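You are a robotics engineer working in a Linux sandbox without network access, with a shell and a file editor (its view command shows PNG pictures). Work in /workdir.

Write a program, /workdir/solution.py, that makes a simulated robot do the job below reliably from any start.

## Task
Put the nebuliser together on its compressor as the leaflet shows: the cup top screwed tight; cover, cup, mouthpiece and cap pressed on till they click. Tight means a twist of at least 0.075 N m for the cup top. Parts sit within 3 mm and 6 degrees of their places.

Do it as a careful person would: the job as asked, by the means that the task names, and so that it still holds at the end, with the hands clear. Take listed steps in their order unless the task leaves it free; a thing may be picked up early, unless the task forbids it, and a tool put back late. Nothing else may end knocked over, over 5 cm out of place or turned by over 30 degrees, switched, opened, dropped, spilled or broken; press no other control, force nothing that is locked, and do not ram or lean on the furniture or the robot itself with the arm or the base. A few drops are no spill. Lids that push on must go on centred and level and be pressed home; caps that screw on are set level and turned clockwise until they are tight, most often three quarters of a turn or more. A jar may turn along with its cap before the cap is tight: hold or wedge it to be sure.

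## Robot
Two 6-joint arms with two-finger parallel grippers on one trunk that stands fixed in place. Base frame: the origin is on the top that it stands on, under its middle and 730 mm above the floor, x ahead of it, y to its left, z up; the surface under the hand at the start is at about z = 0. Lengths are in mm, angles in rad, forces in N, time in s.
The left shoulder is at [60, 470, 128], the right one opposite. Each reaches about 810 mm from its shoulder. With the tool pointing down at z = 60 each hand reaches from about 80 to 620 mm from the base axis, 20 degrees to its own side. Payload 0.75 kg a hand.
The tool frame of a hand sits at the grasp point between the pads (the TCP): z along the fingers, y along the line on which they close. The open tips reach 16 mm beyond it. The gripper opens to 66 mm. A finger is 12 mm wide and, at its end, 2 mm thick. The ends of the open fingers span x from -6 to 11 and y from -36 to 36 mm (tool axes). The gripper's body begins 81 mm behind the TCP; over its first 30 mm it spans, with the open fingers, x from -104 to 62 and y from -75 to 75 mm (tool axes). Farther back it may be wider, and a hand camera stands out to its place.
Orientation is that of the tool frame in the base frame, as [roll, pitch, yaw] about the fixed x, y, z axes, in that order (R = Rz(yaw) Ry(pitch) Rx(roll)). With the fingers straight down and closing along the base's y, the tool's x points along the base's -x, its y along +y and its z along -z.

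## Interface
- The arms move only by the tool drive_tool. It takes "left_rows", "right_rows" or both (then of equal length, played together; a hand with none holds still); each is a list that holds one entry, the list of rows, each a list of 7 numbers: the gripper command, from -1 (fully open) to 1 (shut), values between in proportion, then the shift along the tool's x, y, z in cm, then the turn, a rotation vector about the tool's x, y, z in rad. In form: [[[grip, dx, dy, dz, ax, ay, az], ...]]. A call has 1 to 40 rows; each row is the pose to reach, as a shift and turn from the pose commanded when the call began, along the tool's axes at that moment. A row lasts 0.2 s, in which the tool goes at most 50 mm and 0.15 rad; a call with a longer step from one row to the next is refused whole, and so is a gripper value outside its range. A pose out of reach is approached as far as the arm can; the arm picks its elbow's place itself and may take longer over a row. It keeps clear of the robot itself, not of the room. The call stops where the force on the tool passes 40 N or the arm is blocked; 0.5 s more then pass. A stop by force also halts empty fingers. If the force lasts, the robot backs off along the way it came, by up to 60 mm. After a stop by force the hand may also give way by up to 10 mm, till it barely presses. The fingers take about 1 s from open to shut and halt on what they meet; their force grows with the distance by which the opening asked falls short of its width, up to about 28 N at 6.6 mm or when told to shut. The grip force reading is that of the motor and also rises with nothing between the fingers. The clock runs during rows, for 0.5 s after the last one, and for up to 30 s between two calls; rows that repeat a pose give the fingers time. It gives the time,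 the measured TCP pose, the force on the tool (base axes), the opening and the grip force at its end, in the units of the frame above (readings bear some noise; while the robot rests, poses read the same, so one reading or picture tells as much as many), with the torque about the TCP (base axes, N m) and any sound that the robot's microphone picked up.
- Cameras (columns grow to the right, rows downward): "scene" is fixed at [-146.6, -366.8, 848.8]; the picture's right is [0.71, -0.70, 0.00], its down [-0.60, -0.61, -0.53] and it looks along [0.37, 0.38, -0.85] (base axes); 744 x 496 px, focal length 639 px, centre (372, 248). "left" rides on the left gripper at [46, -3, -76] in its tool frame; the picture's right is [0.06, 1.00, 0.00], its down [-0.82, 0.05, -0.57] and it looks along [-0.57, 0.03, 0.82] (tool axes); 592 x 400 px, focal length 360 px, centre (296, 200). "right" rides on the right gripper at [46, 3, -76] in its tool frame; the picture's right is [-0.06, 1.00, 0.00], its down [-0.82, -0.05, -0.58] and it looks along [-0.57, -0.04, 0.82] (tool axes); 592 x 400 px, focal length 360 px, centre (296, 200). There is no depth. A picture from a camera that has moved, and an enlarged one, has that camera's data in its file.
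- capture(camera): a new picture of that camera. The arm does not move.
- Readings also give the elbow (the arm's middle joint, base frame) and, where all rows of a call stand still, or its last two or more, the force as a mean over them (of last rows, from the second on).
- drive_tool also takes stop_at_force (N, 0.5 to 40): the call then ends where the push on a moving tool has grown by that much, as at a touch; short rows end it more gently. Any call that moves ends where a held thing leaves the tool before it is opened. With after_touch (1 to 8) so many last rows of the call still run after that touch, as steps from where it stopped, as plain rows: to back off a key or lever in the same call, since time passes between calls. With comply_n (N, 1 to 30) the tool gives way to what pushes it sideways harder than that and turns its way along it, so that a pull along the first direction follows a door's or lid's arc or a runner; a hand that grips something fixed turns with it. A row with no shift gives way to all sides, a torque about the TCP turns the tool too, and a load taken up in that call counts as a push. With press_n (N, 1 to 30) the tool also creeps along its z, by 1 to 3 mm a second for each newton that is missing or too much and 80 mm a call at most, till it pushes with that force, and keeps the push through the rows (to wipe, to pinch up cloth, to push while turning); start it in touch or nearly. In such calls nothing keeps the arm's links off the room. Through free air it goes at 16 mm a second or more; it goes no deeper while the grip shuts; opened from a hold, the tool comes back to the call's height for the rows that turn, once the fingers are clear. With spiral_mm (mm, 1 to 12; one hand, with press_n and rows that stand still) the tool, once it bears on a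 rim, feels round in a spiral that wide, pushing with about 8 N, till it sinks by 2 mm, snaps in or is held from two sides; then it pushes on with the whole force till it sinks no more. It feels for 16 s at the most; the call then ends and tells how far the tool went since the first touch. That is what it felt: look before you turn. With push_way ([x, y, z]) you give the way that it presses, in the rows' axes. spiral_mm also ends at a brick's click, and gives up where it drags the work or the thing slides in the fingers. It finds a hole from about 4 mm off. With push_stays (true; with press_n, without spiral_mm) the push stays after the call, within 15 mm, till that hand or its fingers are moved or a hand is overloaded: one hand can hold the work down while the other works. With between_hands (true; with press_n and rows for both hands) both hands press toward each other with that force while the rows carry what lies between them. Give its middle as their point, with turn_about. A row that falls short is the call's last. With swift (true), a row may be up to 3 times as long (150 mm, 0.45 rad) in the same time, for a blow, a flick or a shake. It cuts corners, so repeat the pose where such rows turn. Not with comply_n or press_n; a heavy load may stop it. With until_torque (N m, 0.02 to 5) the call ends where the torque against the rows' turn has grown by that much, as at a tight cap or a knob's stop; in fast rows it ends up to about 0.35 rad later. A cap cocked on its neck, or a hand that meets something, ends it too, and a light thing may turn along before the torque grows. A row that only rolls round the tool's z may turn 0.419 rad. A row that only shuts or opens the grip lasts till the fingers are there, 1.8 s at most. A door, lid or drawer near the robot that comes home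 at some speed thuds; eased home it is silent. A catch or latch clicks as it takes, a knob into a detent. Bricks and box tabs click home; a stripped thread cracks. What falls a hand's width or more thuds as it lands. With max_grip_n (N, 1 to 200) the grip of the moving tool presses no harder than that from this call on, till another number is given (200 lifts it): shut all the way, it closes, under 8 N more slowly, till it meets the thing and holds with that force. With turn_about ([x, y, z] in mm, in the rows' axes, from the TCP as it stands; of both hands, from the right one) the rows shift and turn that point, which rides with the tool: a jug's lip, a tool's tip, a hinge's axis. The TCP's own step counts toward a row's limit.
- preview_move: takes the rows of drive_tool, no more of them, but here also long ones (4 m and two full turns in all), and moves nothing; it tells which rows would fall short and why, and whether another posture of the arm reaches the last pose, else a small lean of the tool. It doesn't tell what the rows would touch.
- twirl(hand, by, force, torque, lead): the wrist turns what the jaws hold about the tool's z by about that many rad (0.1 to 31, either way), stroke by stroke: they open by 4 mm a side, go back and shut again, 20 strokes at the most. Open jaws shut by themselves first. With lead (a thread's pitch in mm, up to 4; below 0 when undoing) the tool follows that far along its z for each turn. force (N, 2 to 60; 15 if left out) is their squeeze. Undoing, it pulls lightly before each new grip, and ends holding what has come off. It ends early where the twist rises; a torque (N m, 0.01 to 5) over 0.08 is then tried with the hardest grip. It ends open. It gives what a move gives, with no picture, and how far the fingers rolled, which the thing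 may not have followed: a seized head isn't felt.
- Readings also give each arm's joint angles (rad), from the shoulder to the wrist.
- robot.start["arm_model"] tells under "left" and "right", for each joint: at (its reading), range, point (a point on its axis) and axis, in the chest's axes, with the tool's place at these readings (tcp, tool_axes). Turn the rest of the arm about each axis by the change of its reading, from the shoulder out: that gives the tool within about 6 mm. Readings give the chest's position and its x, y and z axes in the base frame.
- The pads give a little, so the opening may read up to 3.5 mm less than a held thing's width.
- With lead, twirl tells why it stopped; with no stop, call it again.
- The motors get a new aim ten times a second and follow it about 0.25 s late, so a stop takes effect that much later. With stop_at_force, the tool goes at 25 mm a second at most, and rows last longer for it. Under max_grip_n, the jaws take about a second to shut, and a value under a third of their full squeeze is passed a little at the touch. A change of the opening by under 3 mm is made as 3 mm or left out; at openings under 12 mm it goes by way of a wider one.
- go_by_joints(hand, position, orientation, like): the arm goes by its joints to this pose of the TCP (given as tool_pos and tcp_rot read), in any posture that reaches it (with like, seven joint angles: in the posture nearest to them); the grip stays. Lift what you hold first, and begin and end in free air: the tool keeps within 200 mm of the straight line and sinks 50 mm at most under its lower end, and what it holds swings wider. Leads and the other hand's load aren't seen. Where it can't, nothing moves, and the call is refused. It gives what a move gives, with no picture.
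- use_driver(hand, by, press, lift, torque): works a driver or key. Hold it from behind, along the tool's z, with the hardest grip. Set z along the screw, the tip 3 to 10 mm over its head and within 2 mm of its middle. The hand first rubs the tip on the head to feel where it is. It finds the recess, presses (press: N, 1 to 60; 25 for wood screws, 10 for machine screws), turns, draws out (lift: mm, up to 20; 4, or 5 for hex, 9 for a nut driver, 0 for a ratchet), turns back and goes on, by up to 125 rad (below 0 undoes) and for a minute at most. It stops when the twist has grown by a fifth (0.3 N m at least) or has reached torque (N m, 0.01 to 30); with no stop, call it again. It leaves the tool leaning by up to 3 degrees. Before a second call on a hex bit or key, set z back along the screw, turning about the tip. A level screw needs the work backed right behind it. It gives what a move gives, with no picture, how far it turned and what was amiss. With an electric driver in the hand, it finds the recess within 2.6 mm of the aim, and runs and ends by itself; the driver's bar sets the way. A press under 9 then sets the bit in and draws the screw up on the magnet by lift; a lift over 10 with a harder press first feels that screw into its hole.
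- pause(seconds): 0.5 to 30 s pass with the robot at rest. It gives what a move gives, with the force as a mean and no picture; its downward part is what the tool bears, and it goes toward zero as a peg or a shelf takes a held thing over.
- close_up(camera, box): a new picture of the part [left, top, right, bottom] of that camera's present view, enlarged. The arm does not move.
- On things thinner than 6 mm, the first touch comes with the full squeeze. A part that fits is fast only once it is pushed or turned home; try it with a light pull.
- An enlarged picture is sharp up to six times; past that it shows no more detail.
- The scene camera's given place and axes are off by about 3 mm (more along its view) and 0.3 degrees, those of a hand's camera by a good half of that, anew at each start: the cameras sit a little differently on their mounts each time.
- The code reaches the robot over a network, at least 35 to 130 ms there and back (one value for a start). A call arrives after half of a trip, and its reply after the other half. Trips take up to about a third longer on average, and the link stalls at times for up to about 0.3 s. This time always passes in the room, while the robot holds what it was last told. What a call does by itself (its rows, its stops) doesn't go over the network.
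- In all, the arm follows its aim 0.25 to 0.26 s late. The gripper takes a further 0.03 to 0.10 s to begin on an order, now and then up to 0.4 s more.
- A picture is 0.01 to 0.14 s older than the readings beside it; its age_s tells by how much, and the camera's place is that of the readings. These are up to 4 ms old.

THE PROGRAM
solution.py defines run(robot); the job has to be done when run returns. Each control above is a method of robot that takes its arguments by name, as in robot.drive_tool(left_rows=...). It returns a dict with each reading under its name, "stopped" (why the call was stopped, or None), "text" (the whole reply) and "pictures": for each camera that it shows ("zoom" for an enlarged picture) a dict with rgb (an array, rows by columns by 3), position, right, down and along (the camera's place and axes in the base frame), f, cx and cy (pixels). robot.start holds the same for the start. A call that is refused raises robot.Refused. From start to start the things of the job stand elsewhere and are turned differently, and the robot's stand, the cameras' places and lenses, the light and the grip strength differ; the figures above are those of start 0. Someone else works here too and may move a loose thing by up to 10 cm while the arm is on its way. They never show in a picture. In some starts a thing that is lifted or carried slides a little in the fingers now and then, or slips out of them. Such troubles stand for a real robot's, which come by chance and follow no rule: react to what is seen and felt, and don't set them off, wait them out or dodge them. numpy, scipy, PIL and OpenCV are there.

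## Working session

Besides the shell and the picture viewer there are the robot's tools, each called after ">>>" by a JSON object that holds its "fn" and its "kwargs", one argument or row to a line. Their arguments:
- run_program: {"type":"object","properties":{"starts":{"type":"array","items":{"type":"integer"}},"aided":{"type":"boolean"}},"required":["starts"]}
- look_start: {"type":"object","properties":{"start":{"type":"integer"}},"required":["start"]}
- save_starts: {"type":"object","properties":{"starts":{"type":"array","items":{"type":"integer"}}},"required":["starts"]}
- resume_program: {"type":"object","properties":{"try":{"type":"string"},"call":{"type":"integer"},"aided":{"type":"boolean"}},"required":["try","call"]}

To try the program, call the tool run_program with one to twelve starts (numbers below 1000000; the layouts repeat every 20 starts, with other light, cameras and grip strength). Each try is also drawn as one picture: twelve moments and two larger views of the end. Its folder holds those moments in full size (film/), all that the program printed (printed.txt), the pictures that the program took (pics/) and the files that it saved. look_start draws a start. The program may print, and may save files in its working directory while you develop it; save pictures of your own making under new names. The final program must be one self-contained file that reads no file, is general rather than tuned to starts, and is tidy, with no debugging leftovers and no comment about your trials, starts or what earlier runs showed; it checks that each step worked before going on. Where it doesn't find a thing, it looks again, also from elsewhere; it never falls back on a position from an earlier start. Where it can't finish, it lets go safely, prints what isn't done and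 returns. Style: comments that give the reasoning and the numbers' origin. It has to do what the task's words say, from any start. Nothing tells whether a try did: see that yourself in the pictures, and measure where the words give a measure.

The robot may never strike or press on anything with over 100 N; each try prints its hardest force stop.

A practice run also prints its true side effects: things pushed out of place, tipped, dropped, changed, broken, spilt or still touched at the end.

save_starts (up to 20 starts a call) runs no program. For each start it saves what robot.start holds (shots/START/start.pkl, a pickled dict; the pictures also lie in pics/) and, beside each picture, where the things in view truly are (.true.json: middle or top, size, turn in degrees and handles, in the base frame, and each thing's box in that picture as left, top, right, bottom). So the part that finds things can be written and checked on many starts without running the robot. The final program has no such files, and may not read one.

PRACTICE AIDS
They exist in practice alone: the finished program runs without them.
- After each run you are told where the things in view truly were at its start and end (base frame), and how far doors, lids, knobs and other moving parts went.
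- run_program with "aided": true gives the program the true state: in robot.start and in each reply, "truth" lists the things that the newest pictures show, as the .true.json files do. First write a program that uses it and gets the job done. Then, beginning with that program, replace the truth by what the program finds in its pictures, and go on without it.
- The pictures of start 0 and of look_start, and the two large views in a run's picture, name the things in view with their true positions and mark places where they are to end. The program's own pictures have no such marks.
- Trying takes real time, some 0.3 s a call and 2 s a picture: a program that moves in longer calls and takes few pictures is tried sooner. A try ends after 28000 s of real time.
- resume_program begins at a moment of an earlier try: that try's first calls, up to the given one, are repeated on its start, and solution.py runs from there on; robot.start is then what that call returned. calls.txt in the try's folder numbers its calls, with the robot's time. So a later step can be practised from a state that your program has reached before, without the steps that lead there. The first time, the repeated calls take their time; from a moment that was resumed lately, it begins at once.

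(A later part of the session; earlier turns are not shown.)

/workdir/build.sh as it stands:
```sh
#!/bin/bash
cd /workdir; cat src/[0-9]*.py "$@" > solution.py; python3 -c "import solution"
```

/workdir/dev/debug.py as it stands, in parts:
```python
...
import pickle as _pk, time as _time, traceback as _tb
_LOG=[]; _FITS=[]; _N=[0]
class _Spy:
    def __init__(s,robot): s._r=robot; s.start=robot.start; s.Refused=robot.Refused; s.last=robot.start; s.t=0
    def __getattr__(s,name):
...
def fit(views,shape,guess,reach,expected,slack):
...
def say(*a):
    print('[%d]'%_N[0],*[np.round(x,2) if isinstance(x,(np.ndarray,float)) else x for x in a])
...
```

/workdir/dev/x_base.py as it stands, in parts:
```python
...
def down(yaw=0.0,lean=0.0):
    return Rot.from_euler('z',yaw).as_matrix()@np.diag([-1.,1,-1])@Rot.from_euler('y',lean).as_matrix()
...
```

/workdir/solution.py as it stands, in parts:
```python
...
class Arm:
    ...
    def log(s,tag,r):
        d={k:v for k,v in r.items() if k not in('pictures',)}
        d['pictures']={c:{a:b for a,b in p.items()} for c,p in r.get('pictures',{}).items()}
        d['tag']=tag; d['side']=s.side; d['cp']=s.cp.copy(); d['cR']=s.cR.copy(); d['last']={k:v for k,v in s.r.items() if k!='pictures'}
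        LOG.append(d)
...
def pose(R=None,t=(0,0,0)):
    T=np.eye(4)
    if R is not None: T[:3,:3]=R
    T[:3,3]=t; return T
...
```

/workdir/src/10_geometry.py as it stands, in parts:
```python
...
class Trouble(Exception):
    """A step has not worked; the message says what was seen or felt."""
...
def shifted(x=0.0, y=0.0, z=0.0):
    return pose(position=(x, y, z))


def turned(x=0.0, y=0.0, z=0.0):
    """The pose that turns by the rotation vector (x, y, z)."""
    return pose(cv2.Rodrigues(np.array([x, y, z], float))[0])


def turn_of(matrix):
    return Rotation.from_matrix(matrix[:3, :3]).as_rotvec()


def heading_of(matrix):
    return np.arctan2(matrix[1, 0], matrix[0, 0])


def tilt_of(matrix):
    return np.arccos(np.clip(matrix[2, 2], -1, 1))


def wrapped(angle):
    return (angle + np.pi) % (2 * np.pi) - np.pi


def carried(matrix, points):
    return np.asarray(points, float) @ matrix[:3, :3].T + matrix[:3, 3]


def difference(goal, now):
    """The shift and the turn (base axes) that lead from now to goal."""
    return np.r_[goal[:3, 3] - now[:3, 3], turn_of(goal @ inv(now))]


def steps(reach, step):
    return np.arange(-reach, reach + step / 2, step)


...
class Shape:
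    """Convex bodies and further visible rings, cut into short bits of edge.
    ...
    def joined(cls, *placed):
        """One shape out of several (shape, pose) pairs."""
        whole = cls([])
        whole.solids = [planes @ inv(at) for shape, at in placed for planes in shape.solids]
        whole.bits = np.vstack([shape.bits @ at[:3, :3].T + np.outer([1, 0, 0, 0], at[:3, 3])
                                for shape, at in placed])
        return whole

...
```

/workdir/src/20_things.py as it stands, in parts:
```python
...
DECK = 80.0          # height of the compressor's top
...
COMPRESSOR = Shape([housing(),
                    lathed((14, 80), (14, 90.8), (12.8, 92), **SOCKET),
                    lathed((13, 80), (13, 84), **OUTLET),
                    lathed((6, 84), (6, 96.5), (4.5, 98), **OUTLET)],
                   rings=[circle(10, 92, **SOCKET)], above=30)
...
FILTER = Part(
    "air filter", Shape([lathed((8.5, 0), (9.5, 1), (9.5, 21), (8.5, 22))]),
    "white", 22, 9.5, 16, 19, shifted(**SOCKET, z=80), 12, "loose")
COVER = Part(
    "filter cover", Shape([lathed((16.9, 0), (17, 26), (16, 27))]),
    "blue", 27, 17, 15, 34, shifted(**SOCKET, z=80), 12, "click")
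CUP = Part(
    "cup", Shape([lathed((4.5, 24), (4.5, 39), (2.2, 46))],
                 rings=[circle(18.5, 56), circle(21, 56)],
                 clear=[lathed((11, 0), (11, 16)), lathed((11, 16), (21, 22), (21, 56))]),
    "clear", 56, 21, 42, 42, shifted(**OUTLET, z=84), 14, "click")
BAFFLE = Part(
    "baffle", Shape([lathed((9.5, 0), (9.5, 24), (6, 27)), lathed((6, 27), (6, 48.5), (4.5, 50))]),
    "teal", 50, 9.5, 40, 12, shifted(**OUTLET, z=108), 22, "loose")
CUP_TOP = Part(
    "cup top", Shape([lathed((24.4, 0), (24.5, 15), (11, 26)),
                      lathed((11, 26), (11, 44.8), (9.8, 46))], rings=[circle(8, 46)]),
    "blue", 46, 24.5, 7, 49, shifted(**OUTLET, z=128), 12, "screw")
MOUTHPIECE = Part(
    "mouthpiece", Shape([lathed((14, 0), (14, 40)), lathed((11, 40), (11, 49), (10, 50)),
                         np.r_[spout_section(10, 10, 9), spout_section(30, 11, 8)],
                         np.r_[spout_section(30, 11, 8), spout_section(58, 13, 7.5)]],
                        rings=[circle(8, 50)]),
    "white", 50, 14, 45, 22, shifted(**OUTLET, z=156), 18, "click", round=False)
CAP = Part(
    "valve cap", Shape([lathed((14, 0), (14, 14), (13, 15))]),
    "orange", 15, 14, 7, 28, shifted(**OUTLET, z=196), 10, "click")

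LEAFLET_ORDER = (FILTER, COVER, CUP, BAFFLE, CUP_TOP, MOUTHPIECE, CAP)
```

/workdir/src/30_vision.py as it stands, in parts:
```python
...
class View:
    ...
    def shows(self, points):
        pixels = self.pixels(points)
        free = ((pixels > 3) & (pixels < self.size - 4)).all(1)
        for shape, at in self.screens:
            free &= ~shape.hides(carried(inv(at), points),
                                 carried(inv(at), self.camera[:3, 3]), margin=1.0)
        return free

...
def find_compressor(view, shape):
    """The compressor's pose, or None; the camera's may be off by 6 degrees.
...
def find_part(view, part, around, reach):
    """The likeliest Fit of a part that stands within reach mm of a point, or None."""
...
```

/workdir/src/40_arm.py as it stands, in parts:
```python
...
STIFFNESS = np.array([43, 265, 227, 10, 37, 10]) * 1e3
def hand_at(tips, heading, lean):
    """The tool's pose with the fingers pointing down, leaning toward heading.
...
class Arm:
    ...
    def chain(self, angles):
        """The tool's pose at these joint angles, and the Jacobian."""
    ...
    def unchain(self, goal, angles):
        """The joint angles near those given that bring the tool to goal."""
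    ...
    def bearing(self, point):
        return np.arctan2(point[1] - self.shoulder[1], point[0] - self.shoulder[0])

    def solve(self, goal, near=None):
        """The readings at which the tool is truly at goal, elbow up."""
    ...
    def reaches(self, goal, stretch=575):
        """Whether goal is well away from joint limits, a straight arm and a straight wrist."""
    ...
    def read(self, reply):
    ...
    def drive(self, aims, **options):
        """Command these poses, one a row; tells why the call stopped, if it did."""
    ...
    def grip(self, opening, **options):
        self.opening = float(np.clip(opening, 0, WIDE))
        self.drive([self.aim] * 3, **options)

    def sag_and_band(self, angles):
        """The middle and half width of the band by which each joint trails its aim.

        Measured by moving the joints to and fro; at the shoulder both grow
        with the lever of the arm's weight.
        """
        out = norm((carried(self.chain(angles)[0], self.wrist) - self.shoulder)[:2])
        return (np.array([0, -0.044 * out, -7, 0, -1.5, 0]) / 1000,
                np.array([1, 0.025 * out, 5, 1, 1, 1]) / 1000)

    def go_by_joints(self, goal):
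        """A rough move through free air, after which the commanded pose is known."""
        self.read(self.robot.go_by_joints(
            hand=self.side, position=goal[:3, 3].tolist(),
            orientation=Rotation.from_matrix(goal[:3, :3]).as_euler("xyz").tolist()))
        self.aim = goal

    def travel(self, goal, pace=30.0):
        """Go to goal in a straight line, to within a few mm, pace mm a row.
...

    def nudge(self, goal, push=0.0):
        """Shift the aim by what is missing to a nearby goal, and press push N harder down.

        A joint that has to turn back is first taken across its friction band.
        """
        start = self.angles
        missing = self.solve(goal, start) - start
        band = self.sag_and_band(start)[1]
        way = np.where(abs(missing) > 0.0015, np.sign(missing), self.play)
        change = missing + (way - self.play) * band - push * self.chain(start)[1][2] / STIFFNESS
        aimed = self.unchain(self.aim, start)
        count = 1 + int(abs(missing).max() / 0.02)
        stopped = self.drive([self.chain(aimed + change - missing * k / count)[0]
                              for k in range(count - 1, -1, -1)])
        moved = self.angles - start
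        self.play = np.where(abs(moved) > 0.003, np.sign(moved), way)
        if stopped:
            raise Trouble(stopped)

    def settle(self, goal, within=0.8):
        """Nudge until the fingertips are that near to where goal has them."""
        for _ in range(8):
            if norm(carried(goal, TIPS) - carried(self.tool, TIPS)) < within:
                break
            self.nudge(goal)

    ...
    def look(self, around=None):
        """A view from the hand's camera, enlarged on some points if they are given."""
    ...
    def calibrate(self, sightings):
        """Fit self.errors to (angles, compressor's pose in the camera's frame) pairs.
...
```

```bash
cd /workdir && cat > src/50_hand.py <<'E'
# ----------------------------------------------------------- handling things

# Points on the hand's outside, in the tool's frame: the face and the back of
# the gripper's body, the camera, and the fingers as wide as they open.
HAND = np.array([(x, y, z) for x in np.linspace(-104, 62, 9) for y in steps(75, 18.75)
                 for z in (-81, -111)]
                + [(x, y, z) for x, z in ((40, -68), (75, -85)) for y in steps(25, 12.5)]
                + [(x, y, z) for z, out, wide in ((-15, 45, 13), (-40, 57, 22), (-62, 59, 33))
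                   for x in (-wide, wide) for y in (-out, out)])
Stance = namedtuple("Stance", "heading lean")


class Hand(Arm):
    """An arm together with what it has seen, in its own calibrated frame.

    The two arms' frames differ by a centimetre or so, so each measures for itself.
    """

    def __init__(self, robot, side, fitted):
        super().__init__(robot, side)
        self.outward = np.sign(self.shoulder[1])
        self.inward = -self.outward * 90 * DEG       # the heading toward the other arm
        self.home = hand_at((230, 340 * self.outward, 240), self.inward, 0)
        self.fitted = fitted         # part: its pose on the compressor; shared by both hands
        self.loose = {}              # part: where it last stood
        self.compressor = None
        self.part = self.hold = None     # what is held, and its pose in the tool's frame

    # room to move

    def assembly(self):
        return Shape.joined((COMPRESSOR, np.eye(4)),
                            *[(part.shape, at) for part, at in self.fitted.items()])

    def clearance(self, goal, but=None):
        """How far the hand at goal stays from the things around it."""
        # Upright cylinders (x, y, radius, top): first the trunk and its foot.
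        posts = [(0, 0, 25, 900), (0, 0, 55, 70)]
        standing = {part: at for part, at in self.loose.items() if part is not but}
        back = 290.0
        if self.compressor is not None:
            posts += [(*carried(self.compressor, (x, y, 0))[:2], 45, DECK + 5)
                      for x, y in product((-45, 0, 45), (-25, 25))]
            standing.update({part: self.compressor @ at for part, at in self.fitted.items()
                             if part is not but})
            back = self.compressor[0, 3] + 140
        posts += [(*at[:2, 3], part.radius, at[2, 3] + part.height) for part, at in standing.items()]
        points = carried(goal, HAND)
        gaps = [np.maximum(norm(points[:, :2] - (x, y), axis=1) - radius, points[:, 2] - top).min()
                for x, y, radius, top in posts]
        # The leaflet stands behind all the rest and leans back by 20 degrees.
        back = max([back] + [at[0, 3] + 60 for at in self.loose.values()])
        return min(*gaps, (back + 0.36 * points[:, 2] - points[:, 0]).min(), points[:, 2].min() - 14)

    def safe_height(self, hanging=0.0):
        """The fingertips' height at which they, and what hangs below, pass over everything."""
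        tops = [at[2, 3] + part.height for part, at in self.fitted.items()]
        return max([98.0, *tops]) + hanging + 22

    def move_over(self, goal):
        """Rise to a safe height, cross over and come down at goal."""
        height = self.safe_height(self.part.grip_height if self.part else 0.0)
        here, there = (max(0.0, height - carried(at, TIPS)[2]) for at in (self.tool, goal))
        if here > 5:
            self.travel(shifted(z=here) @ self.tool)
        self.travel(shifted(z=there) @ goal)
        if there > 0:
            self.travel(goal)

    def viewpoint(self, point, height, heading, lean):
        """A free pose that high over a point from which it shows between the fingers, or None."""
        height = max(height, self.safe_height() - point[2])
        for more, aside in product(np.arange(0, 45, 7) * DEG, np.array([0, -15, 15]) * DEG):
            way = np.array([np.cos(heading + aside), np.sin(heading + aside), 0])
            # The camera sees the fingertips 25 degrees off the tool's axis.
            tips = point + height * ((0, 0, 1) - way * np.tan(min(lean + more + 23 * DEG, 50 * DEG)))
            goal = hand_at(tips, heading + aside, lean + more)
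            if lean + more < 42 * DEG and self.reaches(goal) and self.clearance(goal) > 15:
                return goal
        return None

    # the compressor

    def seek_compressor(self):
        for x, y in ((250, -50), (170, -50), (340, -50), (250, 60), (250, -160), (380, 50), (150, 80)):
            goal = self.viewpoint(np.array([x, y, DECK]), 170, self.inward, 0)
            if goal is not None:
                self.move_over(goal)
                view = self.view()
                found = find_compressor(view, self.assembly())
                if found is not None:
                    self.compressor = found
                    return view
        raise Trouble("the compressor is not to be seen")

    def get_bearings(self):
        """Calibrate the arm by looking at the compressor from several sides."""
        view = self.seek_compressor()
        sightings = [(self.angles, inv(view.camera) @ self.compressor)]
        self.compressor, misfit = self.calibrate(sightings)
        for aside, lean, height in ((0, 0, 110), (-45, 0, 110), (-35, 28, 85), (0, 32, 70),
                                    (35, 28, 85), (45, 0, 110)):
            middle = carried(self.compressor, (0, 0, DECK))
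            goal = self.viewpoint(middle, height, self.bearing(middle) + aside * DEG, lean * DEG)
            if goal is None:
                continue
            self.move_over(goal)
            view = self.view()
            found = fit([view], self.assembly(), self.compressor, 9, self.compressor,
                        [30, 30, 30, 0.1, 0.1, 0.1])
            if found.support > 0.55:
                sightings.append((self.angles, inv(view.camera) @ found.pose))
                self.compressor, misfit = self.calibrate(sightings)
            say("cal", found.support, misfit)
        say("errors", self.errors[:9] / DEG, self.errors[9:12], self.compressor[:3, 3], heading_of(self.compressor) / DEG)
        if len(sightings) < 4 or misfit > 6:
            self.compressor = None
            raise Trouble("the views of the compressor do not agree")

    def view(self, around=None):
        view = self.look(around)
        if self.part:
            view.screens.append((self.part.shape, self.tool @ self.hold))
        return view

    def track(self, reach):
        """Measure anew where the compressor is, as seen from here."""
        view = self.view()
        level = shifted(*self.compressor[:2, 3]) @ turned(z=heading_of(self.compressor))
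        found = fit([view], self.assembly(), self.compressor, reach, level,
                    [3, 3, 1, 0.002, 0.002, 0.02])
        say("track", found.support, difference(found.pose @ shifted(z=DECK), self.compressor @ shifted(z=DECK))[:3], found.pose[2, 3])
        if found.support < 0.45:
            raise Trouble("the compressor is no longer where it was")
        self.compressor = found.pose
        return view

    # picking up

    def spot(self, part, around, reach):
        """Look for a loose part from here; True if it shows."""
        view = self.view()
        view.screens.append((self.assembly(), self.compressor))
        found = find_part(view, part, around, reach)
        say("spot", part.name, found and found.pose[:3, 3], found and heading_of(found.pose) / DEG, found and found.support)
        if found:
            self.loose[part] = found.pose
        return found is not None

    def seek(self, part):
        """Look over this arm's side of the table until the part shows."""
        for x, y in ((250, 230), (140, 230), (350, 230), (250, 330), (250, 130), (120, 330), (370, 330)):
            point = np.array([x, y * self.outward, 0.0])
            goal = self.viewpoint(point, 230, self.inward, -12 * DEG)
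            if goal is None:
                continue
            self.move_over(goal)
            view = self.view()
            view.screens.append((self.assembly(), self.compressor))
            for other in TRAYS[self.side]:
                if other not in self.fitted and other not in self.loose:
                    found = find_part(view, other, point, 200)
                    say("seek", other.name, found and found.pose[:3, 3], found and found.support)
                    if found:
                        self.loose[other] = found.pose
            if part in self.loose:
                return
        raise Trouble(f"the {part.name} is not to be seen")

    def grasp(self, part, at, stance):
        return hand_at(carried(at, (0, 0, part.grip_height)), *stance)

    def usable(self, part, at, stance):
        """Whether the hand can come down from a safe height to hold the part there."""
        low = self.grasp(part, at, stance)
        high = shifted(z=self.safe_height(part.grip_height) - carried(low, TIPS)[2]) @ low
        return self.clearance(low, but=part) > 8 and self.reaches(low) and self.reaches(high)

    def plan(self, part):
        """A stance to pick the part up in such that it can also be set in its seat."""
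        stands, seat = self.loose[part], self.compressor @ part.seat
        asides = sorted(np.arange(-180, 180, 10) * DEG, key=abs)
        options = sorted(product(np.arange(12, 50, 4) * DEG, asides),
                         key=lambda option: option[0] + 0.2 * abs(option[1]))
        for lean, aside in options:
            placing = Stance(self.bearing(seat[:3, 3]) + aside, lean)
            if not self.usable(part, seat, placing):
                continue
            headings = ([self.bearing(stands[:3, 3]) + aside for aside in asides] if part.round
                        else [placing.heading + heading_of(stands) - heading_of(seat)])
            for heading in headings:
                if self.usable(part, stands, Stance(heading, lean)):
                    say("plan", part.name, heading / DEG, placing.heading / DEG, lean / DEG)
                    return Stance(heading, lean), placing
        raise Trouble(f"the {self.side} hand has no way to bring the {part.name} to its seat")

    def measure(self, part, expected, reach, slack):
        """The part's Fit in an enlarged view."""
        corners = carried(expected, part.shape.bits[:, 0])
        middle = corners.mean(0)
        view = self.look(middle + (corners - middle) * (1.1 + reach / part.radius))
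        return fit([view], part.shape, expected, reach, expected, slack)

    def pick(self, part):
        if part not in self.loose:
            self.seek(part)
        picking, placing = self.plan(part)
        self.opening = WIDE
        for _ in range(3):
            before = self.loose[part]
            self.move_over(self.grasp(part, before, picking) @ shifted(15, 0, -(part.height - part.grip_height + 35)))
            if not self.spot(part, before[:3, 3], 120):
                del self.loose[part]
                raise Trouble(f"the {part.name} is no longer where it was")
            if norm(difference(self.loose[part], before) * [1, 1, 1, 0, 0, 60]) < 12:
                break
            picking, placing = self.plan(part)
        stands = self.loose[part]
        goal = self.grasp(part, stands, picking)
        self.opening = min(WIDE, part.grip_width + 22)
        self.travel(shifted(z=part.height - part.grip_height + 8) @ goal)
        self.settle(shifted(z=part.height - part.grip_height + 5) @ goal, 1.5)
        self.travel(shifted(z=3) @ goal, 15)
        self.settle(goal)
        found = self.measure(part, stands, 4, [3, 3, 0.7, 0.003, 0.003, 0.05])
        say("at grasp", found.support, found.pose[:3, 3], difference(found.pose, stands)[:3])
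        if found.support < 0.45:
            self.travel(shifted(z=part.height) @ goal)
            raise Trouble(f"the {part.name} is not between the fingers")
        stands = found.pose
        self.settle(self.grasp(part, stands, picking))
        self.grip(part.grip_width + 5)
        self.grip(0)
        say("gap", self.gap)
        if abs(self.gap + 1.5 - part.grip_width) > 4:
            self.grip(WIDE)
            raise Trouble(f"the fingers closed to {self.gap:.0f} mm on the {part.name}")
        if part.round:
            seat = self.compressor @ part.seat
            stands = stands @ turned(z=heading_of(seat) - placing.heading + picking.heading
                                     - heading_of(stands))
        self.part, self.hold = part, inv(self.tool) @ stands
        del self.loose[part]
        self.travel(shifted(z=15) @ self.tool, 10)
        self.check_hold()

    def check_hold(self):
        """Measure how the part sits in the fingers now."""
        part = self.part
        if self.gap < part.grip_width - 6:
            self.part = self.hold = None
            raise Trouble(f"the {part.name} has slipped out of the fingers")
        found = self.measure(part, self.tool @ self.hold, 3, [1, 1, 0.5, 0.03, 0.03, 0.03])
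        d = difference(found.pose, self.tool @ self.hold)
        say("hold", found.support, d[:3], d[3:] / DEG, "grip point", carried(inv(self.tool) @ found.pose, (0, 0, part.grip_height)))
        self.hold = inv(self.tool) @ found.pose

    # putting together

    def offset(self, seat):
        """Where the held part's foot is, in its seat's frame."""
        return (inv(seat) @ self.tool @ self.hold)[:3, 3]

    def holding_at(self, seat, height):
        return seat @ shifted(z=height) @ inv(self.hold)

    def line_up(self):
        """Bring the held part just over its counterpart; returns its seat."""
        part = self.part
        self.move_over(self.holding_at(self.compressor @ part.seat, part.meets + 22))
        self.check_hold()
        self.track(4)
        for height in (14, 10, 7):
            self.nudge(self.holding_at(self.compressor @ part.seat, part.meets + height))
            say("   line", self.offset(self.compressor @ part.seat))
        self.track(1.5)
        seat = self.compressor @ part.seat
        for _ in range(8):
            self.nudge(self.holding_at(seat, max(self.offset(seat)[2] - 1.5, part.meets + 2)))
            say("   line", self.offset(seat), tilt_of(inv(seat) @ self.tool @ self.hold) / DEG)
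            if norm(self.offset(seat)[:2]) < 0.5 and self.offset(seat)[2] < part.meets + 3:
                break
        return seat

    def lower(self, seat):
        """Go down in small steps until the part rests; returns its height over the seat."""
        stalls = 0
        while stalls < 2 and self.offset(seat)[2] > -3:
            before = self.offset(seat)[2]
            self.nudge(self.holding_at(seat, before - 2))
            say("   lower", self.offset(seat), self.force)
            stalls = stalls + 1 if before - self.offset(seat)[2] < 0.7 else 0
        return self.offset(seat)[2]

    def press(self, seat):
        """Push harder and harder until it clicks; True if it did."""
        self.heard.clear()
        relaxed = self.aim
        for _ in range(8):
            self.nudge(self.tool, push=4.0)
            say("   press", self.offset(seat), self.force, tilt_of(inv(seat) @ self.tool @ self.hold) / DEG)
            if self.heard:
                break
        self.drive([relaxed] * 2)
        return bool(self.heard)

    def let_go(self):
        part, self.part, self.hold = self.part, None, None
        self.grip(part.grip_width + 12)
        self.travel(shifted(z=part.height - part.grip_height + 15) @ self.tool, 12)
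        self.opening = WIDE

    def put_on(self, part):
        self.pick(part)
        seat = self.line_up()
        self.lower(seat)
        self.check_hold()
        if part.fit == "click":
            self.press(seat)
            self.check_hold()
        say("end", self.offset(seat))
        if part.fit == "screw":
            say("SCREW HERE")
        self.let_go()
        self.fitted[part] = part.seat
        for aside in (-35, 35):
            top = carried(seat, (0, 0, part.height / 2))
            goal = self.viewpoint(top, 40, self.bearing(top) + aside * DEG, 25 * DEG)
            if goal is not None:
                self.move_over(goal)
                self.track(3)
                found = self.measure(part, self.compressor @ part.seat, 4, [1, 1, 5, 0.02, 0.02, 0.1])
                say("inspect", found.support, (inv(self.compressor @ part.seat) @ found.pose)[:3, 3], turn_of(inv(self.compressor @ part.seat) @ found.pose) / DEG)


E
cat > src/60_job.py <<'E'
def run(robot):
    fitted = {}
    hands = {side: Hand(robot, side, fitted) for side in TRAYS}
    for hand in hands.values():
        hand.go_by_joints(hand.home)
    for side, hand in hands.items():
        hand.get_bearings()
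        hand.move_over(hand.home)
    for side, hand in hands.items():
        for part in TRAYS[side]:
            hand.put_on(part)
        hand.move_over(hand.home)
E
python3 - <<'E'
s=open('/workdir/src/20_things.py').read()
s=s.replace('''MOUTHPIECE, CAP)

''','''MOUTHPIECE, CAP)
TRAYS = {"left": (FILTER, COVER, CUP, BAFFLE), "right": (CUP_TOP, MOUTHPIECE, CAP)}

''')
open('/workdir/src/20_things.py','w').write(s)
E
tail -c 200 src/20_things.py; ./build.sh dev/debug.py; python3 - <<'E'
import sys,pickle,time; sys.path.insert(0,'/workdir')
from solution import *
import solution as S
np.set_printoptions(suppress=True,precision=2)
import json
N={'air filter':FILTER,'filter cover':COVER,'nebuliser cup':CUP,'baffle':BAFFLE,'cup top':CUP_TOP,'mouthpiece':MOUTHPIECE,'valve cap':CAP}
S.say=lambda *a:None
for st in range(20):
    class R: start=pickle.load(open(f'/workdir/shots/{st}/start.pkl','rb'))
    T={}
    for c in('scene','left','right'):
        T.update({t['name']:t for t in json.load(open(f'/workdir/shots/{st}/pics/000_{c}.true.json'))['things']})
    fitted={}; out=[]; t0=time.time()
    if 'nebuliser compressor' not in T: continue
    for side in TRAYS:
        H=Hand(R,side,fitted); c=T['nebuliser compressor']; H.compressor=shifted(*c['centre'][:2])@turned(z=c['yaw']*DEG)
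        if st==0: print(H.solve(H.home),H.reaches(H.home),H.limits,len(H.assembly().bits))
        for n,p in N.items():
            if n in T and p in TRAYS[side]: H.loose[p]=shifted(*T[n]['centre'][:2],4)@turned(z=T[n]['yaw']*DEG)@shifted(y=0 if p.round else 22)
        for p in TRAYS[side]:
            if p in H.loose:
                try: a,b=H.plan(p); out.append('%4d/%4d/%2d'%(wrapped(a.heading)/DEG,b.heading/DEG,round(a.lean/DEG)))
                except Trouble as e: out.append('   FAIL     ')
                del H.loose[p]
            else: out.append('     -      ')
            fitted[p]=p.seat
    print('%2d'%st,*out,'%.1f'%(time.time()-t0))
E
```

```text
8, shifted(**OUTLET, z=196), 10, "click")

LEAFLET_ORDER = (FILTER, COVER, CUP, BAFFLE, CUP_TOP, MOUTHPIECE, CAP)
TRAYS = {"left": (FILTER, COVER, CUP, BAFFLE), "right": (CUP_TOP, MOUTHPIECE, CAP)}


[ 0.66 -0.47  1.93 -0.    1.68 -0.91] True [[-3.05 -1.82  0.03 -3.05 -1.83 -3.05]
 [ 3.05  1.22  3.11  3.05  2.2   3.05]] 4788
[ 0.66 -0.47  1.93 -0.    1.68 -0.91] True [[-3.05 -1.82  0.03 -3.05 -1.83 -3.05]
 [ 3.05  1.22  3.11  3.05  2.2   3.05]] 10452
 0  -60/ -77/12  -53/ -77/12  -58/ -68/12  -60/ -68/12   76/  67/12  -37/  67/12   64/  67/12 0.1
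 1  -86/ -63/28  -77/ -63/28  -45/ -70/24  -37/ -70/24   34/  62/12  141/  62/12   49/  62/12 0.2
 2  -54/ -67/12  -45/ -67/12  -43/ -67/28  -65/ -67/32   18/  58/12   28/  58/12   52/  58/12 0.1
 3  -75/ -73/12  -68/ -73/12  -58/ -80/12  -49/ -80/12   60/  79/12  108/  79/12   79/  79/12 0.1
 4  -63/ -73/12  -53/ -73/12  -50/ -79/20  -40/ -79/24   74/  73/12   95/  73/12   61/  73/12 0.1
 5  -73/ -77/12  -65/ -77/12  -58/ -74/12  -49/ -74/12   60/  76/12 -140/  56/16   81/  76/12 0.1
 6  -66/ -74/16  -59/ -74/16  -62/ -82/12  -43/ -82/16   -5/  79/12  172/  79/12   50/  79/12 0.1
 7  -51/ -62/12  -42/ -62/12  -70/ -65/36  -62/ -65/40   -2/  53/12   39/  53/12   39/  53/12 0.2
 8  -57/ -67/12  -49/ -67/12  -54/ -76/12  -25/ -76/12    9/  73/12  110/  73/12   53/  73/12 0.1
 9  -63/ -73/12  -54/ -73/12  -70/ -76/28  -71/ -76/32   73/  66/12   65/  66/12   70/  66/12 0.2
10  -50/ -58/16  -42/ -58/16  -69/ -61/40  -61/ -61/44   28/  48/12   23/  48/12   42/  48/12 0.3
11  -86/ -77/12  -83/ -77/12  -69/ -79/12  -61/ -79/12   68/  77/12   66/  77/12   90/  77/12 0.1
12  -73/ -68/12  -66/ -68/12  -56/ -75/12  -46/ -75/12   57/  72/12  100/  72/12   74/  72/12 0.1
13  -66/ -79/12  -56/ -79/12  -53/ -78/20  -43/ -78/24   11/  72/12   61/  72/12   55/  72/12 0.1
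14  -59/ -63/16  -50/ -63/16  -46/ -62/12  -37/ -62/12   40/  65/12 -125/  75/20   33/  65/20 0.1
15  -55/ -63/12  -45/ -63/12  -43/ -72/12  -23/ -72/12    8/  68/12  103/  38/12   49/  68/12 0.1
16  -59/ -63/12  -48/ -63/12  -47/ -62/20  -38/ -62/24   41/  56/12   21/  56/12   54/  56/12 0.1
17  -64/ -78/12  -60/ -78/12  -60/ -69/12  -43/ -69/16    4/  65/12  -30/  75/12   48/  65/12 0.1
18  -49/ -62/12  -38/ -62/12  -60/ -67/32  -61/ -67/36   34/  55/12   60/  55/12   47/  55/12 0.1
19  -57/ -74/16  -50/ -74/16  -46/ -66/28  -69/ -66/32    8/  56/12  -35/  56/12      -       0.1
```

>>> {"fn": "run_program", "kwargs": {
  "starts": [0],
  "aided": true
}}

```text
start 0: the program ran to its end; ended at 2 s after 1 calls; force stops 0; side effects: none; picture: runs/009_start0/film.png
truly, at the start (base frame, mm): nebuliser compressor middle [207.0, -10.0, 49.0], turned -5.0 degrees; air filter middle [243.0, 144.0, 15.0], turned -87.0 degrees; baffle middle [338.0, 235.0, 29.0], turned -87.0 degrees; filter cover middle [242.0, 228.0, 18.0], turned -87.0 degrees; nebuliser cup middle [340.0, 155.0, 32.0], turned -87.0 degrees; cup top middle [297.0, -217.0, 27.0], turned -110.0 degrees; mouthpiece middle [231.0, -282.0, 29.0], turned -110.0 degrees; valve cap middle [201.0, -174.0, 12.0], turned -105.0 degrees; nebuliser leaflet middle [518.0, -62.0, 133.0], turned -89.0 degrees; filter tray middle [292.0, 188.0, 7.0], turned -87.0 degrees; mouthpiece tray middle [238.0, -238.0, 7.0], turned -110.0 degrees
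truly, at the end (base frame, mm): nebuliser compressor middle [207.0, -10.0, 49.0], turned -5.0 degrees; air filter middle [243.0, 144.0, 15.0], turned -87.0 degrees; baffle middle [338.0, 235.0, 29.0], turned -87.0 degrees; filter cover middle [242.0, 228.0, 18.0], turned -87.0 degrees; nebuliser cup middle [340.0, 155.0, 32.0], turned -87.0 degrees; cup top middle [297.0, -217.0, 27.0], turned -110.0 degrees; mouthpiece middle [231.0, -282.0, 29.0], turned -110.0 degrees; valve cap middle [201.0, -174.0, 12.0], turned -105.0 degrees; nebuliser leaflet middle [518.0, -62.0, 133.0], turned -89.0 degrees; mouthpiece tray middle [238.0, -238.0, 7.0], turned -110.0 degrees; filter tray middle [292.0, 188.0, 7.0], turned -87.0 degrees
Traceback (most recent call last):
  File "solution.py", line 1148, in run
    try: _run(_Spy(robot))
         ~~~~^^^^^^^^^^^^^
  File "solution.py", line 1094, in run
    hand.go_by_joints(hand.home)
    ~~~~~~~~~~~~~~~~~^^^^^^^^^^^
  File "solution.py", line 650, in go_by_joints
    self.read(self.robot.go_by_joints(
              ~~~~~~~~~~~~~~~~~~~~~~~^
  File "solution.py", line 1116, in g
    if r.get('truth'): s.truth={**getattr(s,'truth',{}),**{t['name']:t for t in r['truth']}}
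                               ^^^^^^^^^^^^^^^^^^^^^^^^^^^^^^^^^^^^^^^^^^^^^^^^^^^^^^^^^^^^^
TypeError: 'function' object is not a mapping
cpu 0 wall 1
```

```bash
cd /workdir && sed -i 's/s.last=robot.start; s.t=0/s.last=robot.start; s.t=0; s.truth={}; _SPY.append(s)/; s/^_LOG=\[\]; /_SPY=[]; _LOG=[]; /' dev/debug.py && ./build.sh dev/debug.py && wc -l src/*
```

```text
  151 src/10_geometry.py
   90 src/20_things.py
  244 src/30_vision.py
  269 src/40_arm.py
  335 src/50_hand.py
   12 src/60_job.py
 1101 total
```

>>> {"fn": "run_program", "kwargs": {
  "starts": [0],
  "aided": true
}}

```text
start 0: the program ran to its end; ended at 125 s after 98 calls; force stops 0; side effects: none; picture: runs/010_start0/film.png
truly, at the start (base frame, mm): nebuliser compressor middle [207.0, -10.0, 49.0], turned -5.0 degrees; air filter middle [243.0, 144.0, 15.0], turned -87.0 degrees; baffle middle [338.0, 235.0, 29.0], turned -87.0 degrees; filter cover middle [242.0, 228.0, 18.0], turned -87.0 degrees; nebuliser cup middle [340.0, 155.0, 32.0], turned -87.0 degrees; cup top middle [297.0, -217.0, 27.0], turned -110.0 degrees; mouthpiece middle [231.0, -282.0, 29.0], turned -110.0 degrees; valve cap middle [201.0, -174.0, 12.0], turned -105.0 degrees; nebuliser leaflet middle [518.0, -62.0, 133.0], turned -89.0 degrees; filter tray middle [292.0, 188.0, 7.0], turned -87.0 degrees; mouthpiece tray middle [238.0, -238.0, 7.0], turned -110.0 degrees
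truly, at the end (base frame, mm): nebuliser compressor middle [207.0, -10.0, 49.0], turned -5.0 degrees; air filter middle [163.0, -1.0, 91.0], turned -104.0 degrees; baffle middle [338.0, 235.0, 29.0], turned -87.0 degrees; filter cover middle [252.0, 141.0, 18.0], turned -89.0 degrees; nebuliser cup middle [340.0, 155.0, 32.0], turned -87.0 degrees; cup top middle [297.0, -217.0, 27.0], turned -110.0 degrees; mouthpiece middle [231.0, -282.0, 29.0], turned -110.0 degrees; valve cap middle [201.0, -174.0, 12.0], turned -105.0 degrees; filter tray middle [292.0, 188.0, 7.0], turned -87.0 degrees; mouthpiece tray middle [238.0, -238.0, 7.0], turned -110.0 degrees; nebuliser leaflet middle [518.0, -62.0, 133.0], turned -89.0 degrees
rors [ 0.02  0.01  0.81  0.07 -1.17  1.51 -0.3  -0.27  0.05] [-0.94  0.34 -1.61] [208.53 -11.06   0.  ] -5.41
[34] seek air filter [238.17 136.96   3.89] 0.96
[34] seek filter cover [239.36 220.85   4.23] 0.86
[34] seek cup [336.51 145.19   1.92] 0.84
[34] seek baffle [335.55 225.99   3.78] 0.91
[34] plan air filter -61.87 -78.67 12.0
[37] spot air filter [238.62 137.08   4.5 ] 0.11 0.88
[47] at grasp 0.98 [238.44 137.1    4.51] [-0.19  0.03  0.01]
[50] gap 17.5
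[52] hold 0.97 [0.95 0.46 0.18] [ 0.06  0.06 -0.01] grip point [ 2.07  0.29 15.37]
[56] hold 0.96 [-0.    0.   -0.02] [-0.01  0.05 -0.03] grip point [ 2.08  0.3  15.39]
[57] track 0.88 [-0.01  0.03 -0.16] -0.16
[58]    line [ 0.08 -0.84 26.95]
[59]    line [-0.65  0.14 21.3 ]
[60]    line [-0.81 -0.74 18.93]
[61] track 0.92 [ 0.09 -0.38 -0.59] -0.75
[62]    line [-0.01 -0.19 18.48] 0.04
[63]    line [ 0.07  1.12 15.17] 0.15
[64]    line [ 0.18  1.16 13.76] 0.17
[65]    line [ 0.1 -0.6 13.9] 0.2
[66]    line [-0.02 -0.91 13.24] 0.09
[67]    line [ 0.53 -0.85 14.46] 0.21
[68]    line [-0.7   1.62 14.29] 0.14
[69]    line [ 0.13  0.54 14.36] 0.17
[70]    lower [ 0.73 -1.6  13.62] [ 0.3 -2.1  5.8]
[71]    lower [ 0.72  0.24 10.85] [ 0.  -2.9  4. ]
[72]    lower [-0.41  0.22 10.1 ] [0.5 0.4 4.5]
[73]    lower [-0.23  1.03  8.68] [ 1.2 -2.8  4.9]
[74]    lower [0.05 0.61 5.54] [-0.5 -2.2  4.6]
[75]    lower [0.23 0.13 3.56] [ 0.8 -2.   4.6]
[76]    lower [0.36 0.08 1.26] [-1.  -0.8  6.9]
[77]    lower [ 0.37 -0.06  0.96] [ 0.6 -4.3 12.8]
[78]    lower [ 0.45 -0.1   0.92] [ 0.9  2.3 10.6]
[79] hold 0.75 [-0.14 -0.05 -0.13] [ 0.26  0.25 -0.  ] grip point [ 2.    0.21 15.54]
[79] end [ 0.32 -0.17  0.79]
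[84] track 0.83 [-0.24  0.51  0.86] 0.1
[85] inspect 0.65 [ 0.26 -0.18  0.05] [0.01 0.14 1.08]
[87] track 0.8 [0.06 0.29 0.  ] 0.1
[88] inspect 0.65 [ 0.14 -0.14  0.07] [-0.17  0.22 -0.36]
[88] plan filter cover -54.27 -78.68 12.0
[91] spot filter cover [239.98 220.96   4.3 ] -0.0 0.97
[97] at grasp 0.0 [239.98 220.96   4.3 ] [0. 0. 0.]
Traceback (most recent call last):
  File "solution.py", line 1148, in run
    try: _run(_Spy(robot))
         ~~~~^^^^^^^^^^^^^
  File "solution.py", line 1100, in run
    hand.put_on(part)
    ~~~~~~~~~~~^^^^^^
  File "solution.py", line 1068, in put_on
    self.pick(part)
    ~~~~~~~~~^^^^^^
  File "solution.py", line 983, in pick
    raise Trouble(f"the {part.name} is not between the fingers")
<run_path>.Trouble: the filter cover is not between the fingers
cpu 11 wall 91
```

```bash
cd /workdir && cat > dev/lag.py <<'E'
import sys,pickle; sys.path.insert(0,'/workdir')
from solution import *
np.set_printoptions(suppress=True,precision=1,linewidth=200,floatmode='fixed',sign=' ')
def series(run,side):
    D=pickle.load(open(f'/workdir/runs/{run}/log.pkl','rb'))
    class R: start=D['start']
    A=Arm(R,side); out=[]
    for n,(name,kw,r) in enumerate(D['log'],1):
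        if name=='go_by_joints' and kw['hand']==side:
            A.read(r); A.aim=pose(Rotation.from_euler('xyz',kw['orientation']).as_matrix(),kw['position'])
        elif name=='drive_tool' and side+'_rows' in kw:
            rows=np.array(kw[side+'_rows'][0]); row=rows[-1]; A.read(r)
            A.aim=A.reading if r['stopped'] else A.aim@shifted(*row[1:4]*10)@turned(*row[4:])
            out.append(dict(n=n,rows=len(rows),c=A.unchain(A.aim,A.angles),q=A.angles.copy(),f=A.force,t=r['time'],J=A.chain(A.angles)[1],sb=A.sag_and_band(A.angles)))
    return out
if __name__=='__main__':
    S=series(sys.argv[1],sys.argv[2]); a,b=int(sys.argv[3]),int(sys.argv[4])
    f=lambda v:' '.join('%5.1f'%x for x in v*1000)
    for p,s in zip(S,S[1:]):
        if a<=s['n']<=b: print(s['n'],s['rows'],'dc',f(s['c']-p['c']),'| dq',f(s['q']-p['q']),'| lag',f(s['c']-s['q']))
    s=[s for s in S if s['n']<=b][-1]; print(s['J'][:3],f(s['sb'][0]),f(s['sb'][1]))
E
python3 dev/lag.py 010_start0 left 55 78; head -20 runs/010_start0/printed.txt
```

```text
55 3 dc   0.0   3.5  24.2   0.3 -19.7  -0.0 | dq   0.2  -0.3  15.3  -0.4 -19.2  -3.4 | lag   2.4  -5.8   0.8   2.1  -5.4   1.7
58 2 dc   3.4   7.0  24.6  -5.2 -30.8  10.4 | dq   3.0   7.2  21.3  -1.4 -30.3   5.3 | lag   2.8  -6.1   4.0  -1.7  -5.9   6.8
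59 1 dc   0.4   2.7  12.4  -1.8 -12.6   3.1 | dq   2.4   2.4  15.3  -4.1 -14.9  13.8 | lag   0.7  -5.7   1.2   0.6  -3.7  -3.9
60 1 dc  -4.1   2.7   3.9   4.2  -6.8 -12.7 | dq   0.0   3.2   3.5   2.2  -8.4 -11.2 | lag  -3.4  -6.3   1.6   2.7  -2.2  -5.4
62 1 dc  -1.7   1.1   3.4  -0.9  -4.3   3.6 | dq  -2.0   1.1   2.1   0.3  -3.3  -1.9 | lag  -3.0  -6.3   2.9   1.4  -3.1   0.1
63 1 dc   0.4   0.9   3.8  -1.3  -4.3   3.5 | dq  -0.9   0.8   9.7  -0.3  -7.5   0.7 | lag  -1.8  -6.3  -3.0   0.4   0.1   2.9
64 1 dc   1.2   2.5   0.6  -1.0  -5.8   2.8 | dq   0.2   1.4   2.6  -1.3  -3.7   5.9 | lag  -0.8  -5.2  -5.0   0.7  -2.0  -0.2
65 1 dc   1.0   1.1 -12.1   0.3  -2.0  -5.1 | dq  -0.2   5.1  -8.2   3.4   2.7  -6.7 | lag   0.3  -9.1  -8.9  -2.4  -6.8   1.4
66 1 dc   1.1 -26.2  16.1  -5.1  -4.8   5.6 | dq   3.1  -0.3   3.1  -6.6  -5.1  12.1 | lag  -1.6 -35.0   4.1  -1.0  -6.4  -5.1
67 1 dc  -4.0  -3.7   3.0   5.4   0.3 -10.5 | dq  -1.6  -2.6   0.2   1.5  -0.4 -12.0 | lag  -4.0 -36.1   6.9   2.9  -5.7  -3.5
68 1 dc  -0.4  -1.0   2.8   1.9   0.7   5.5 | dq  -0.3  -8.7  13.8   2.8  -5.0   0.7 | lag  -4.0 -28.4  -4.1   2.0  -0.0   1.3
69 1 dc  -0.0  29.7 -21.0  -0.9   7.7   2.8 | dq  -0.7   7.8 -13.0  -0.7  10.4   3.9 | lag  -3.4  -6.5 -12.2   1.9  -2.7   0.2
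70 1 dc   0.7   1.2  15.5  -0.2 -11.6  -1.0 | dq  -0.8   1.5   1.6   2.2 -12.2  -1.0 | lag  -1.9  -6.8   1.7  -0.5  -2.1   0.2
71 1 dc   1.5   0.4   5.4  -4.4   0.4  -0.1 | dq   0.7   0.8   7.4  -4.4  -2.2   0.8 | lag  -1.2  -7.3  -0.2  -0.5   0.5  -0.7
72 1 dc   0.7   2.0   3.9   4.0  -5.6  -0.9 | dq   0.4   0.3   2.0   4.3  -1.3  -1.5 | lag  -0.9  -5.7   1.7  -0.8  -3.8  -0.1
73 1 dc   0.3   2.3   3.5  -4.3  -6.6   0.6 | dq  -0.0   0.3   4.2  -1.9  -2.6  -1.0 | lag  -0.6  -3.6   0.9  -3.2  -7.8   1.5
74 1 dc   0.3   3.3   2.2  -0.4  -8.2   1.6 | dq   0.8   7.3  -0.9  -2.6  -2.3   2.0 | lag  -1.0  -7.6   4.0  -1.0 -13.7   1.1
75 1 dc  -0.5  -1.0   9.5   4.1 -15.2  -0.4 | dq  -0.0  -1.4  10.1  -0.2 -15.7   0.1 | lag  -1.5  -7.2   3.4   3.3 -13.3   0.6
76 1 dc  -0.5   2.3   3.4   2.3  -5.4  -0.5 | dq  -0.2   3.2   3.0  -0.2  -5.1   0.2 | lag  -1.7  -8.0   3.9   5.8 -13.6  -0.1
77 1 dc  -0.3   1.4   5.0   2.5  -7.1  -0.7 | dq  -3.3  -2.8   6.1   8.1  -8.4  -4.6 | lag   1.2  -3.9   2.7   0.2 -12.2   3.8
78 1 dc   5.0   4.4  -0.5  -7.6   0.5   5.9 | dq   1.5   0.4  -0.4  -4.0   0.3   4.3 | lag   4.7   0.2   2.7  -3.4 -12.0   5.3
[[-472.0   -3.6  -55.0 -172.4  -31.9    0.0]
 [-105.9   17.9  276.3  -30.9  192.9    0.0]
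 [  -0.0 -483.6 -328.1  -11.3  -40.6   -0.0]]   0.0 -19.5  -7.0   0.0  -1.5   0.0   1.0  11.1   5.0   1.0   1.0   1.0
[6] cal 0.88 0.8
[8] cal 0.91 0.76
[10] cal 0.8 1.68
[12] cal 0.85 2.14
[14] cal 0.85 2.03
[16] cal 0.87 2.01
[16] errors [ 0.   -0.32  0.12  3.61 -0.63 -0.34  0.06 -0.01 -0.07] [ 0.38 -0.94 -2.95] [199.57 -16.21   0.  ] -6.28
[21] cal 0.87 0.63
[23] cal 0.84 1.38
[25] cal 0.81 1.2
[27] cal 0.78 2.44
[29] cal 0.83 2.26
[31] cal 0.9 2.26
[31] errors [ 0.02  0.01  0.81  0.07 -1.17  1.51 -0.3  -0.27  0.05] [-0.94  0.34 -1.61] [208.53 -11.06   0.  ] -5.41
[34] seek air filter [238.17 136.96   3.89] 0.96
[34] seek filter cover [239.36 220.85   4.23] 0.86
[34] seek cup [336.51 145.19   1.92] 0.84
[34] seek baffle [335.55 225.99   3.78] 0.91
[34] plan air filter -61.87 -78.67 12.0
[37] spot air filter [238.62 137.08   4.5 ] 0.11 0.88
```

```bash
cd /workdir && cat > dev/ed.py <<'E'
import re
def sub(f,a,b,n=1):
    p='/workdir/'+f; s=open(p).read()
    assert s.count(a)>=1,('missing',a)
    assert n==0 or s.count(a)==n,('count',s.count(a),a)
    open(p,'w').write(s.replace(a,b))
def between(f,a,b,new):
    p='/workdir/'+f; s=open(p).read(); i=s.index(a); j=s.index(b,i+1) if b else len(s)
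    open(p,'w').write(s[:i]+new+s[j:])
E
python3 - <<'E'
import sys; sys.path.insert(0,'/workdir/dev')
from ed import *
sub('src/40_arm.py','np.array([1, 0.025 * out, 5, 1, 1, 1])','np.array([0, 0.025 * out, 5, 0, 0, 0])')
between('src/40_arm.py','    def nudge(','    def settle(','''    def nudge(self, goal, push=0.0):
        """Shift the aim by what is missing to a nearby goal, and press push N harder down.

        Shoulder and elbow turn back only with a jerk, across their friction
        band, so the wrist stands in for them where little is missing.
        """
        start = self.angles
        wanted = self.solve(goal, start) - start
        band = self.sag_and_band(start)[1]
        jacobian = self.chain(start)[1]
        free = (band == 0) | (wanted * self.play >= 0) | (abs(wanted) > 0.008)
        weighted = jacobian * np.c_[[1, 1, 0.3, 50, 50, 50]]
        missing = np.zeros(6)
        missing[free] = np.linalg.lstsq(weighted[:, free], weighted @ wanted, rcond=None)[0]
        way = np.where(free & (abs(wanted) > 0.0015), np.sign(wanted), self.play)
        change = missing + (way - self.play) * band - push * jacobian[2] / STIFFNESS
        aimed = self.unchain(self.aim, start)
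        count = 1 + int(abs(missing).max() / 0.02)
        self.play = way
        stopped = self.drive([self.chain(aimed + change - missing * k / count)[0]
                              for k in range(count - 1, -1, -1)])
        if stopped:
            raise Trouble(stopped)

''')
between('src/50_hand.py','    def line_up(','    def press(','''    def step_down(self, seat, by):
        """Lower the held part a little; correcting only part of its offset averages out jitter."""
        x, y, height = self.offset(seat)
        self.nudge(self.holding_at(seat @ shifted(0.4 * x, 0.4 * y), height - by))
        say("   step", self.offset(seat), tilt_of(inv(seat) @ self.tool @ self.hold) / DEG, self.force)
        return height - self.offset(seat)[2]

    def line_up(self):
        """Bring the held part just over its counterpart; returns its seat."""
        part = self.part
        self.move_over(self.holding_at(self.compressor @ part.seat, part.meets + 22))
        self.check_hold()
        self.track(4)
        self.nudge(self.holding_at(self.compressor @ part.seat, part.meets + 14))
        self.step_down(self.compressor @ part.seat, 3)
        self.step_down(self.compressor @ part.seat, 3)
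        self.track(1.5)
        return self.compressor @ part.seat

    def lower(self, seat):
        """Go down in small steps until the part rests; returns its height over the seat."""
        stalls = 0
        while stalls < 3 and self.offset(seat)[2] > -15:
            stalls = stalls + 1 if self.step_down(seat, 2) < 0.7 else 0
        return self.offset(seat)[2]

''')
sub('src/60_job.py','''            hand.put_on(part)
''','''            for attempt in range(3):
                try:
                    hand.put_on(part)
                    break
                except Trouble as trouble:
                    print("TROUBLE", trouble)
                    if hand.part:
                        return
''')
E
./build.sh dev/debug.py
```

```text
(no output)
```

>>> {"fn": "run_program", "kwargs": {
  "starts": [0],
  "aided": true
}}

```text
start 0: the program ran to its end; ended at 213 s after 194 calls; force stops 0; side effects: neb cup is still touched; picture: runs/011_start0/film.png
truly, at the start (base frame, mm): nebuliser compressor middle [207.0, -10.0, 49.0], turned -5.0 degrees; air filter middle [243.0, 144.0, 15.0], turned -87.0 degrees; baffle middle [338.0, 235.0, 29.0], turned -87.0 degrees; filter cover middle [242.0, 228.0, 18.0], turned -87.0 degrees; nebuliser cup middle [340.0, 155.0, 32.0], turned -87.0 degrees; cup top middle [297.0, -217.0, 27.0], turned -110.0 degrees; mouthpiece middle [231.0, -282.0, 29.0], turned -110.0 degrees; valve cap middle [201.0, -174.0, 12.0], turned -105.0 degrees; nebuliser leaflet middle [518.0, -62.0, 133.0], turned -89.0 degrees; filter tray middle [292.0, 188.0, 7.0], turned -87.0 degrees; mouthpiece tray middle [238.0, -238.0, 7.0], turned -110.0 degrees
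truly, at the end (base frame, mm): nebuliser compressor middle [207.0, -10.0, 49.0], turned -5.0 degrees; baffle middle [338.0, 235.0, 29.0], turned -87.0 degrees; filter cover middle [162.0, -1.0, 94.0], turned -113.0 degrees; nebuliser cup middle [247.0, -14.0, 112.0], turned -97.0 degrees; cup top middle [297.0, -217.0, 27.0], turned -110.0 degrees; mouthpiece middle [231.0, -282.0, 29.0], turned -110.0 degrees; valve cap middle [201.0, -174.0, 12.0], turned -105.0 degrees; filter tray middle [292.0, 189.0, 7.0], turned -87.0 degrees; mouthpiece tray middle [238.0, -238.0, 7.0], turned -110.0 degrees; nebuliser leaflet middle [518.0, -62.0, 133.0], turned -89.0 degrees
2.62  0.06 13.07]
[165] track 0.85 [ 0.25 -0.43  0.04] 0.01
[167]    step [ 0.48 -0.13 25.82] 0.1 [ 0.9 -2.9  4.8]
[168]    step [-0.81 -0.47 24.7 ] 0.12 [ 1.1 -1.8  5.6]
[169] track 0.77 [-0.06 -0.29  0.32] 0.33
[170]    step [ 0.38  0.18 19.32] 0.22 [ 1.9 -4.9  4.9]
[171]    step [-0.37 -0.38 17.92] 0.22 [-0.9  0.9  2.2]
[172]    step [-0.69 -0.1  17.12] 0.22 [ 0.5 -2.   5. ]
[173]    step [-1.03 -0.48 13.92] 0.33 [ 1.1 -4.5  4.5]
[174]    step [ 0.13  0.7  10.66] 0.14 [ 1.7 -7.7  3.8]
[175]    step [0.47 0.04 9.84] 0.08 [ 1.8 -5.1  5.1]
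[176]    step [ 0.52 -0.5   7.85] 0.21 [ 2.2 -5.4  5.7]
[177]    step [ 0.44 -0.5   6.25] 0.21 [ 1.6 -5.1  4.6]
[178]    step [ 0.44 -0.57  5.91] 0.33 [0.3 1.1 1.7]
[179]    step [0.14 0.   3.2 ] 0.15 [ 2.9 -5.8  5.5]
[180]    step [0.25 0.12 2.38] 0.03 [ 2.2 -3.4  5.7]
[181]    step [-0.19  0.59 -0.15] 0.11 [ 3.2 -8.9  8.7]
[182]    step [ 0.6  -0.23 -0.54] 0.18 [ 3.5 -9.1 11.8]
[183]    step [ 0.6  -0.36 -0.53] 0.14 [-0.3  1.   9.3]
[184]    step [ 0.81 -0.78 -0.62] 0.31 [ 3.7 -9.4 13.5]
[185] hold 0.69 [ 0.4  -0.73  0.06] [-0.65 -0.35  0.09] grip point [ 2.33  0.11 13.07]
[186]    press [ 1.29 -1.46 -0.56] [-0.8  3.6 10.3] 1.04
[187]    press [ 0.95 -1.06 -0.52] [-0.3  2.6 15.5] 1.16
[188]    press [ 0.79 -0.83 -0.71] [ 3.9 -9.5 24. ] 1.06
   !! 189 drive_tool ['heard: snap']
[189]    press [ 0.36 -0.98 -2.12] [ 4.2 -6.8 22.3] 1.14
[190]    press [-0.63  0.87 -6.18] [ 4.6 -8.1 24.3] 0.88
[191]    press [ -1.56   2.67 -12.5 ] [ 4.5 -9.8 24. ] 1.14
[192]    press [ -1.9    3.52 -14.43] [  7.4 -14.2  28.1] 1.3
[193]    press [ -1.99   3.46 -14.3 ] [ 4.5 -7.6 28.2] 1.38
Traceback (most recent call last):
  File "solution.py", line 1158, in run
    try: _run(_Spy(robot))
         ~~~~^^^^^^^^^^^^^
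  File "solution.py", line 1105, in run
    hand.put_on(part)
    ~~~~~~~~~~~^^^^^^
  File "solution.py", line 1076, in put_on
    self.press(seat)
    ~~~~~~~~~~^^^^^^
  File "solution.py", line 1061, in press
    self.drive([relaxed] * 2)
    ~~~~~~~~~~^^^^^^^^^^^^^^^
  File "solution.py", line 629, in drive
    reply = self.robot.drive_tool(**{f"{self.side}_rows": [np.array(rows).tolist()]}, **options)
  File "solution.py", line 1122, in g
    r=f(**kw); _N[0]+=1
Refused: row 1 steps farther than a row can; nothing moved
cpu 13 wall 176
```

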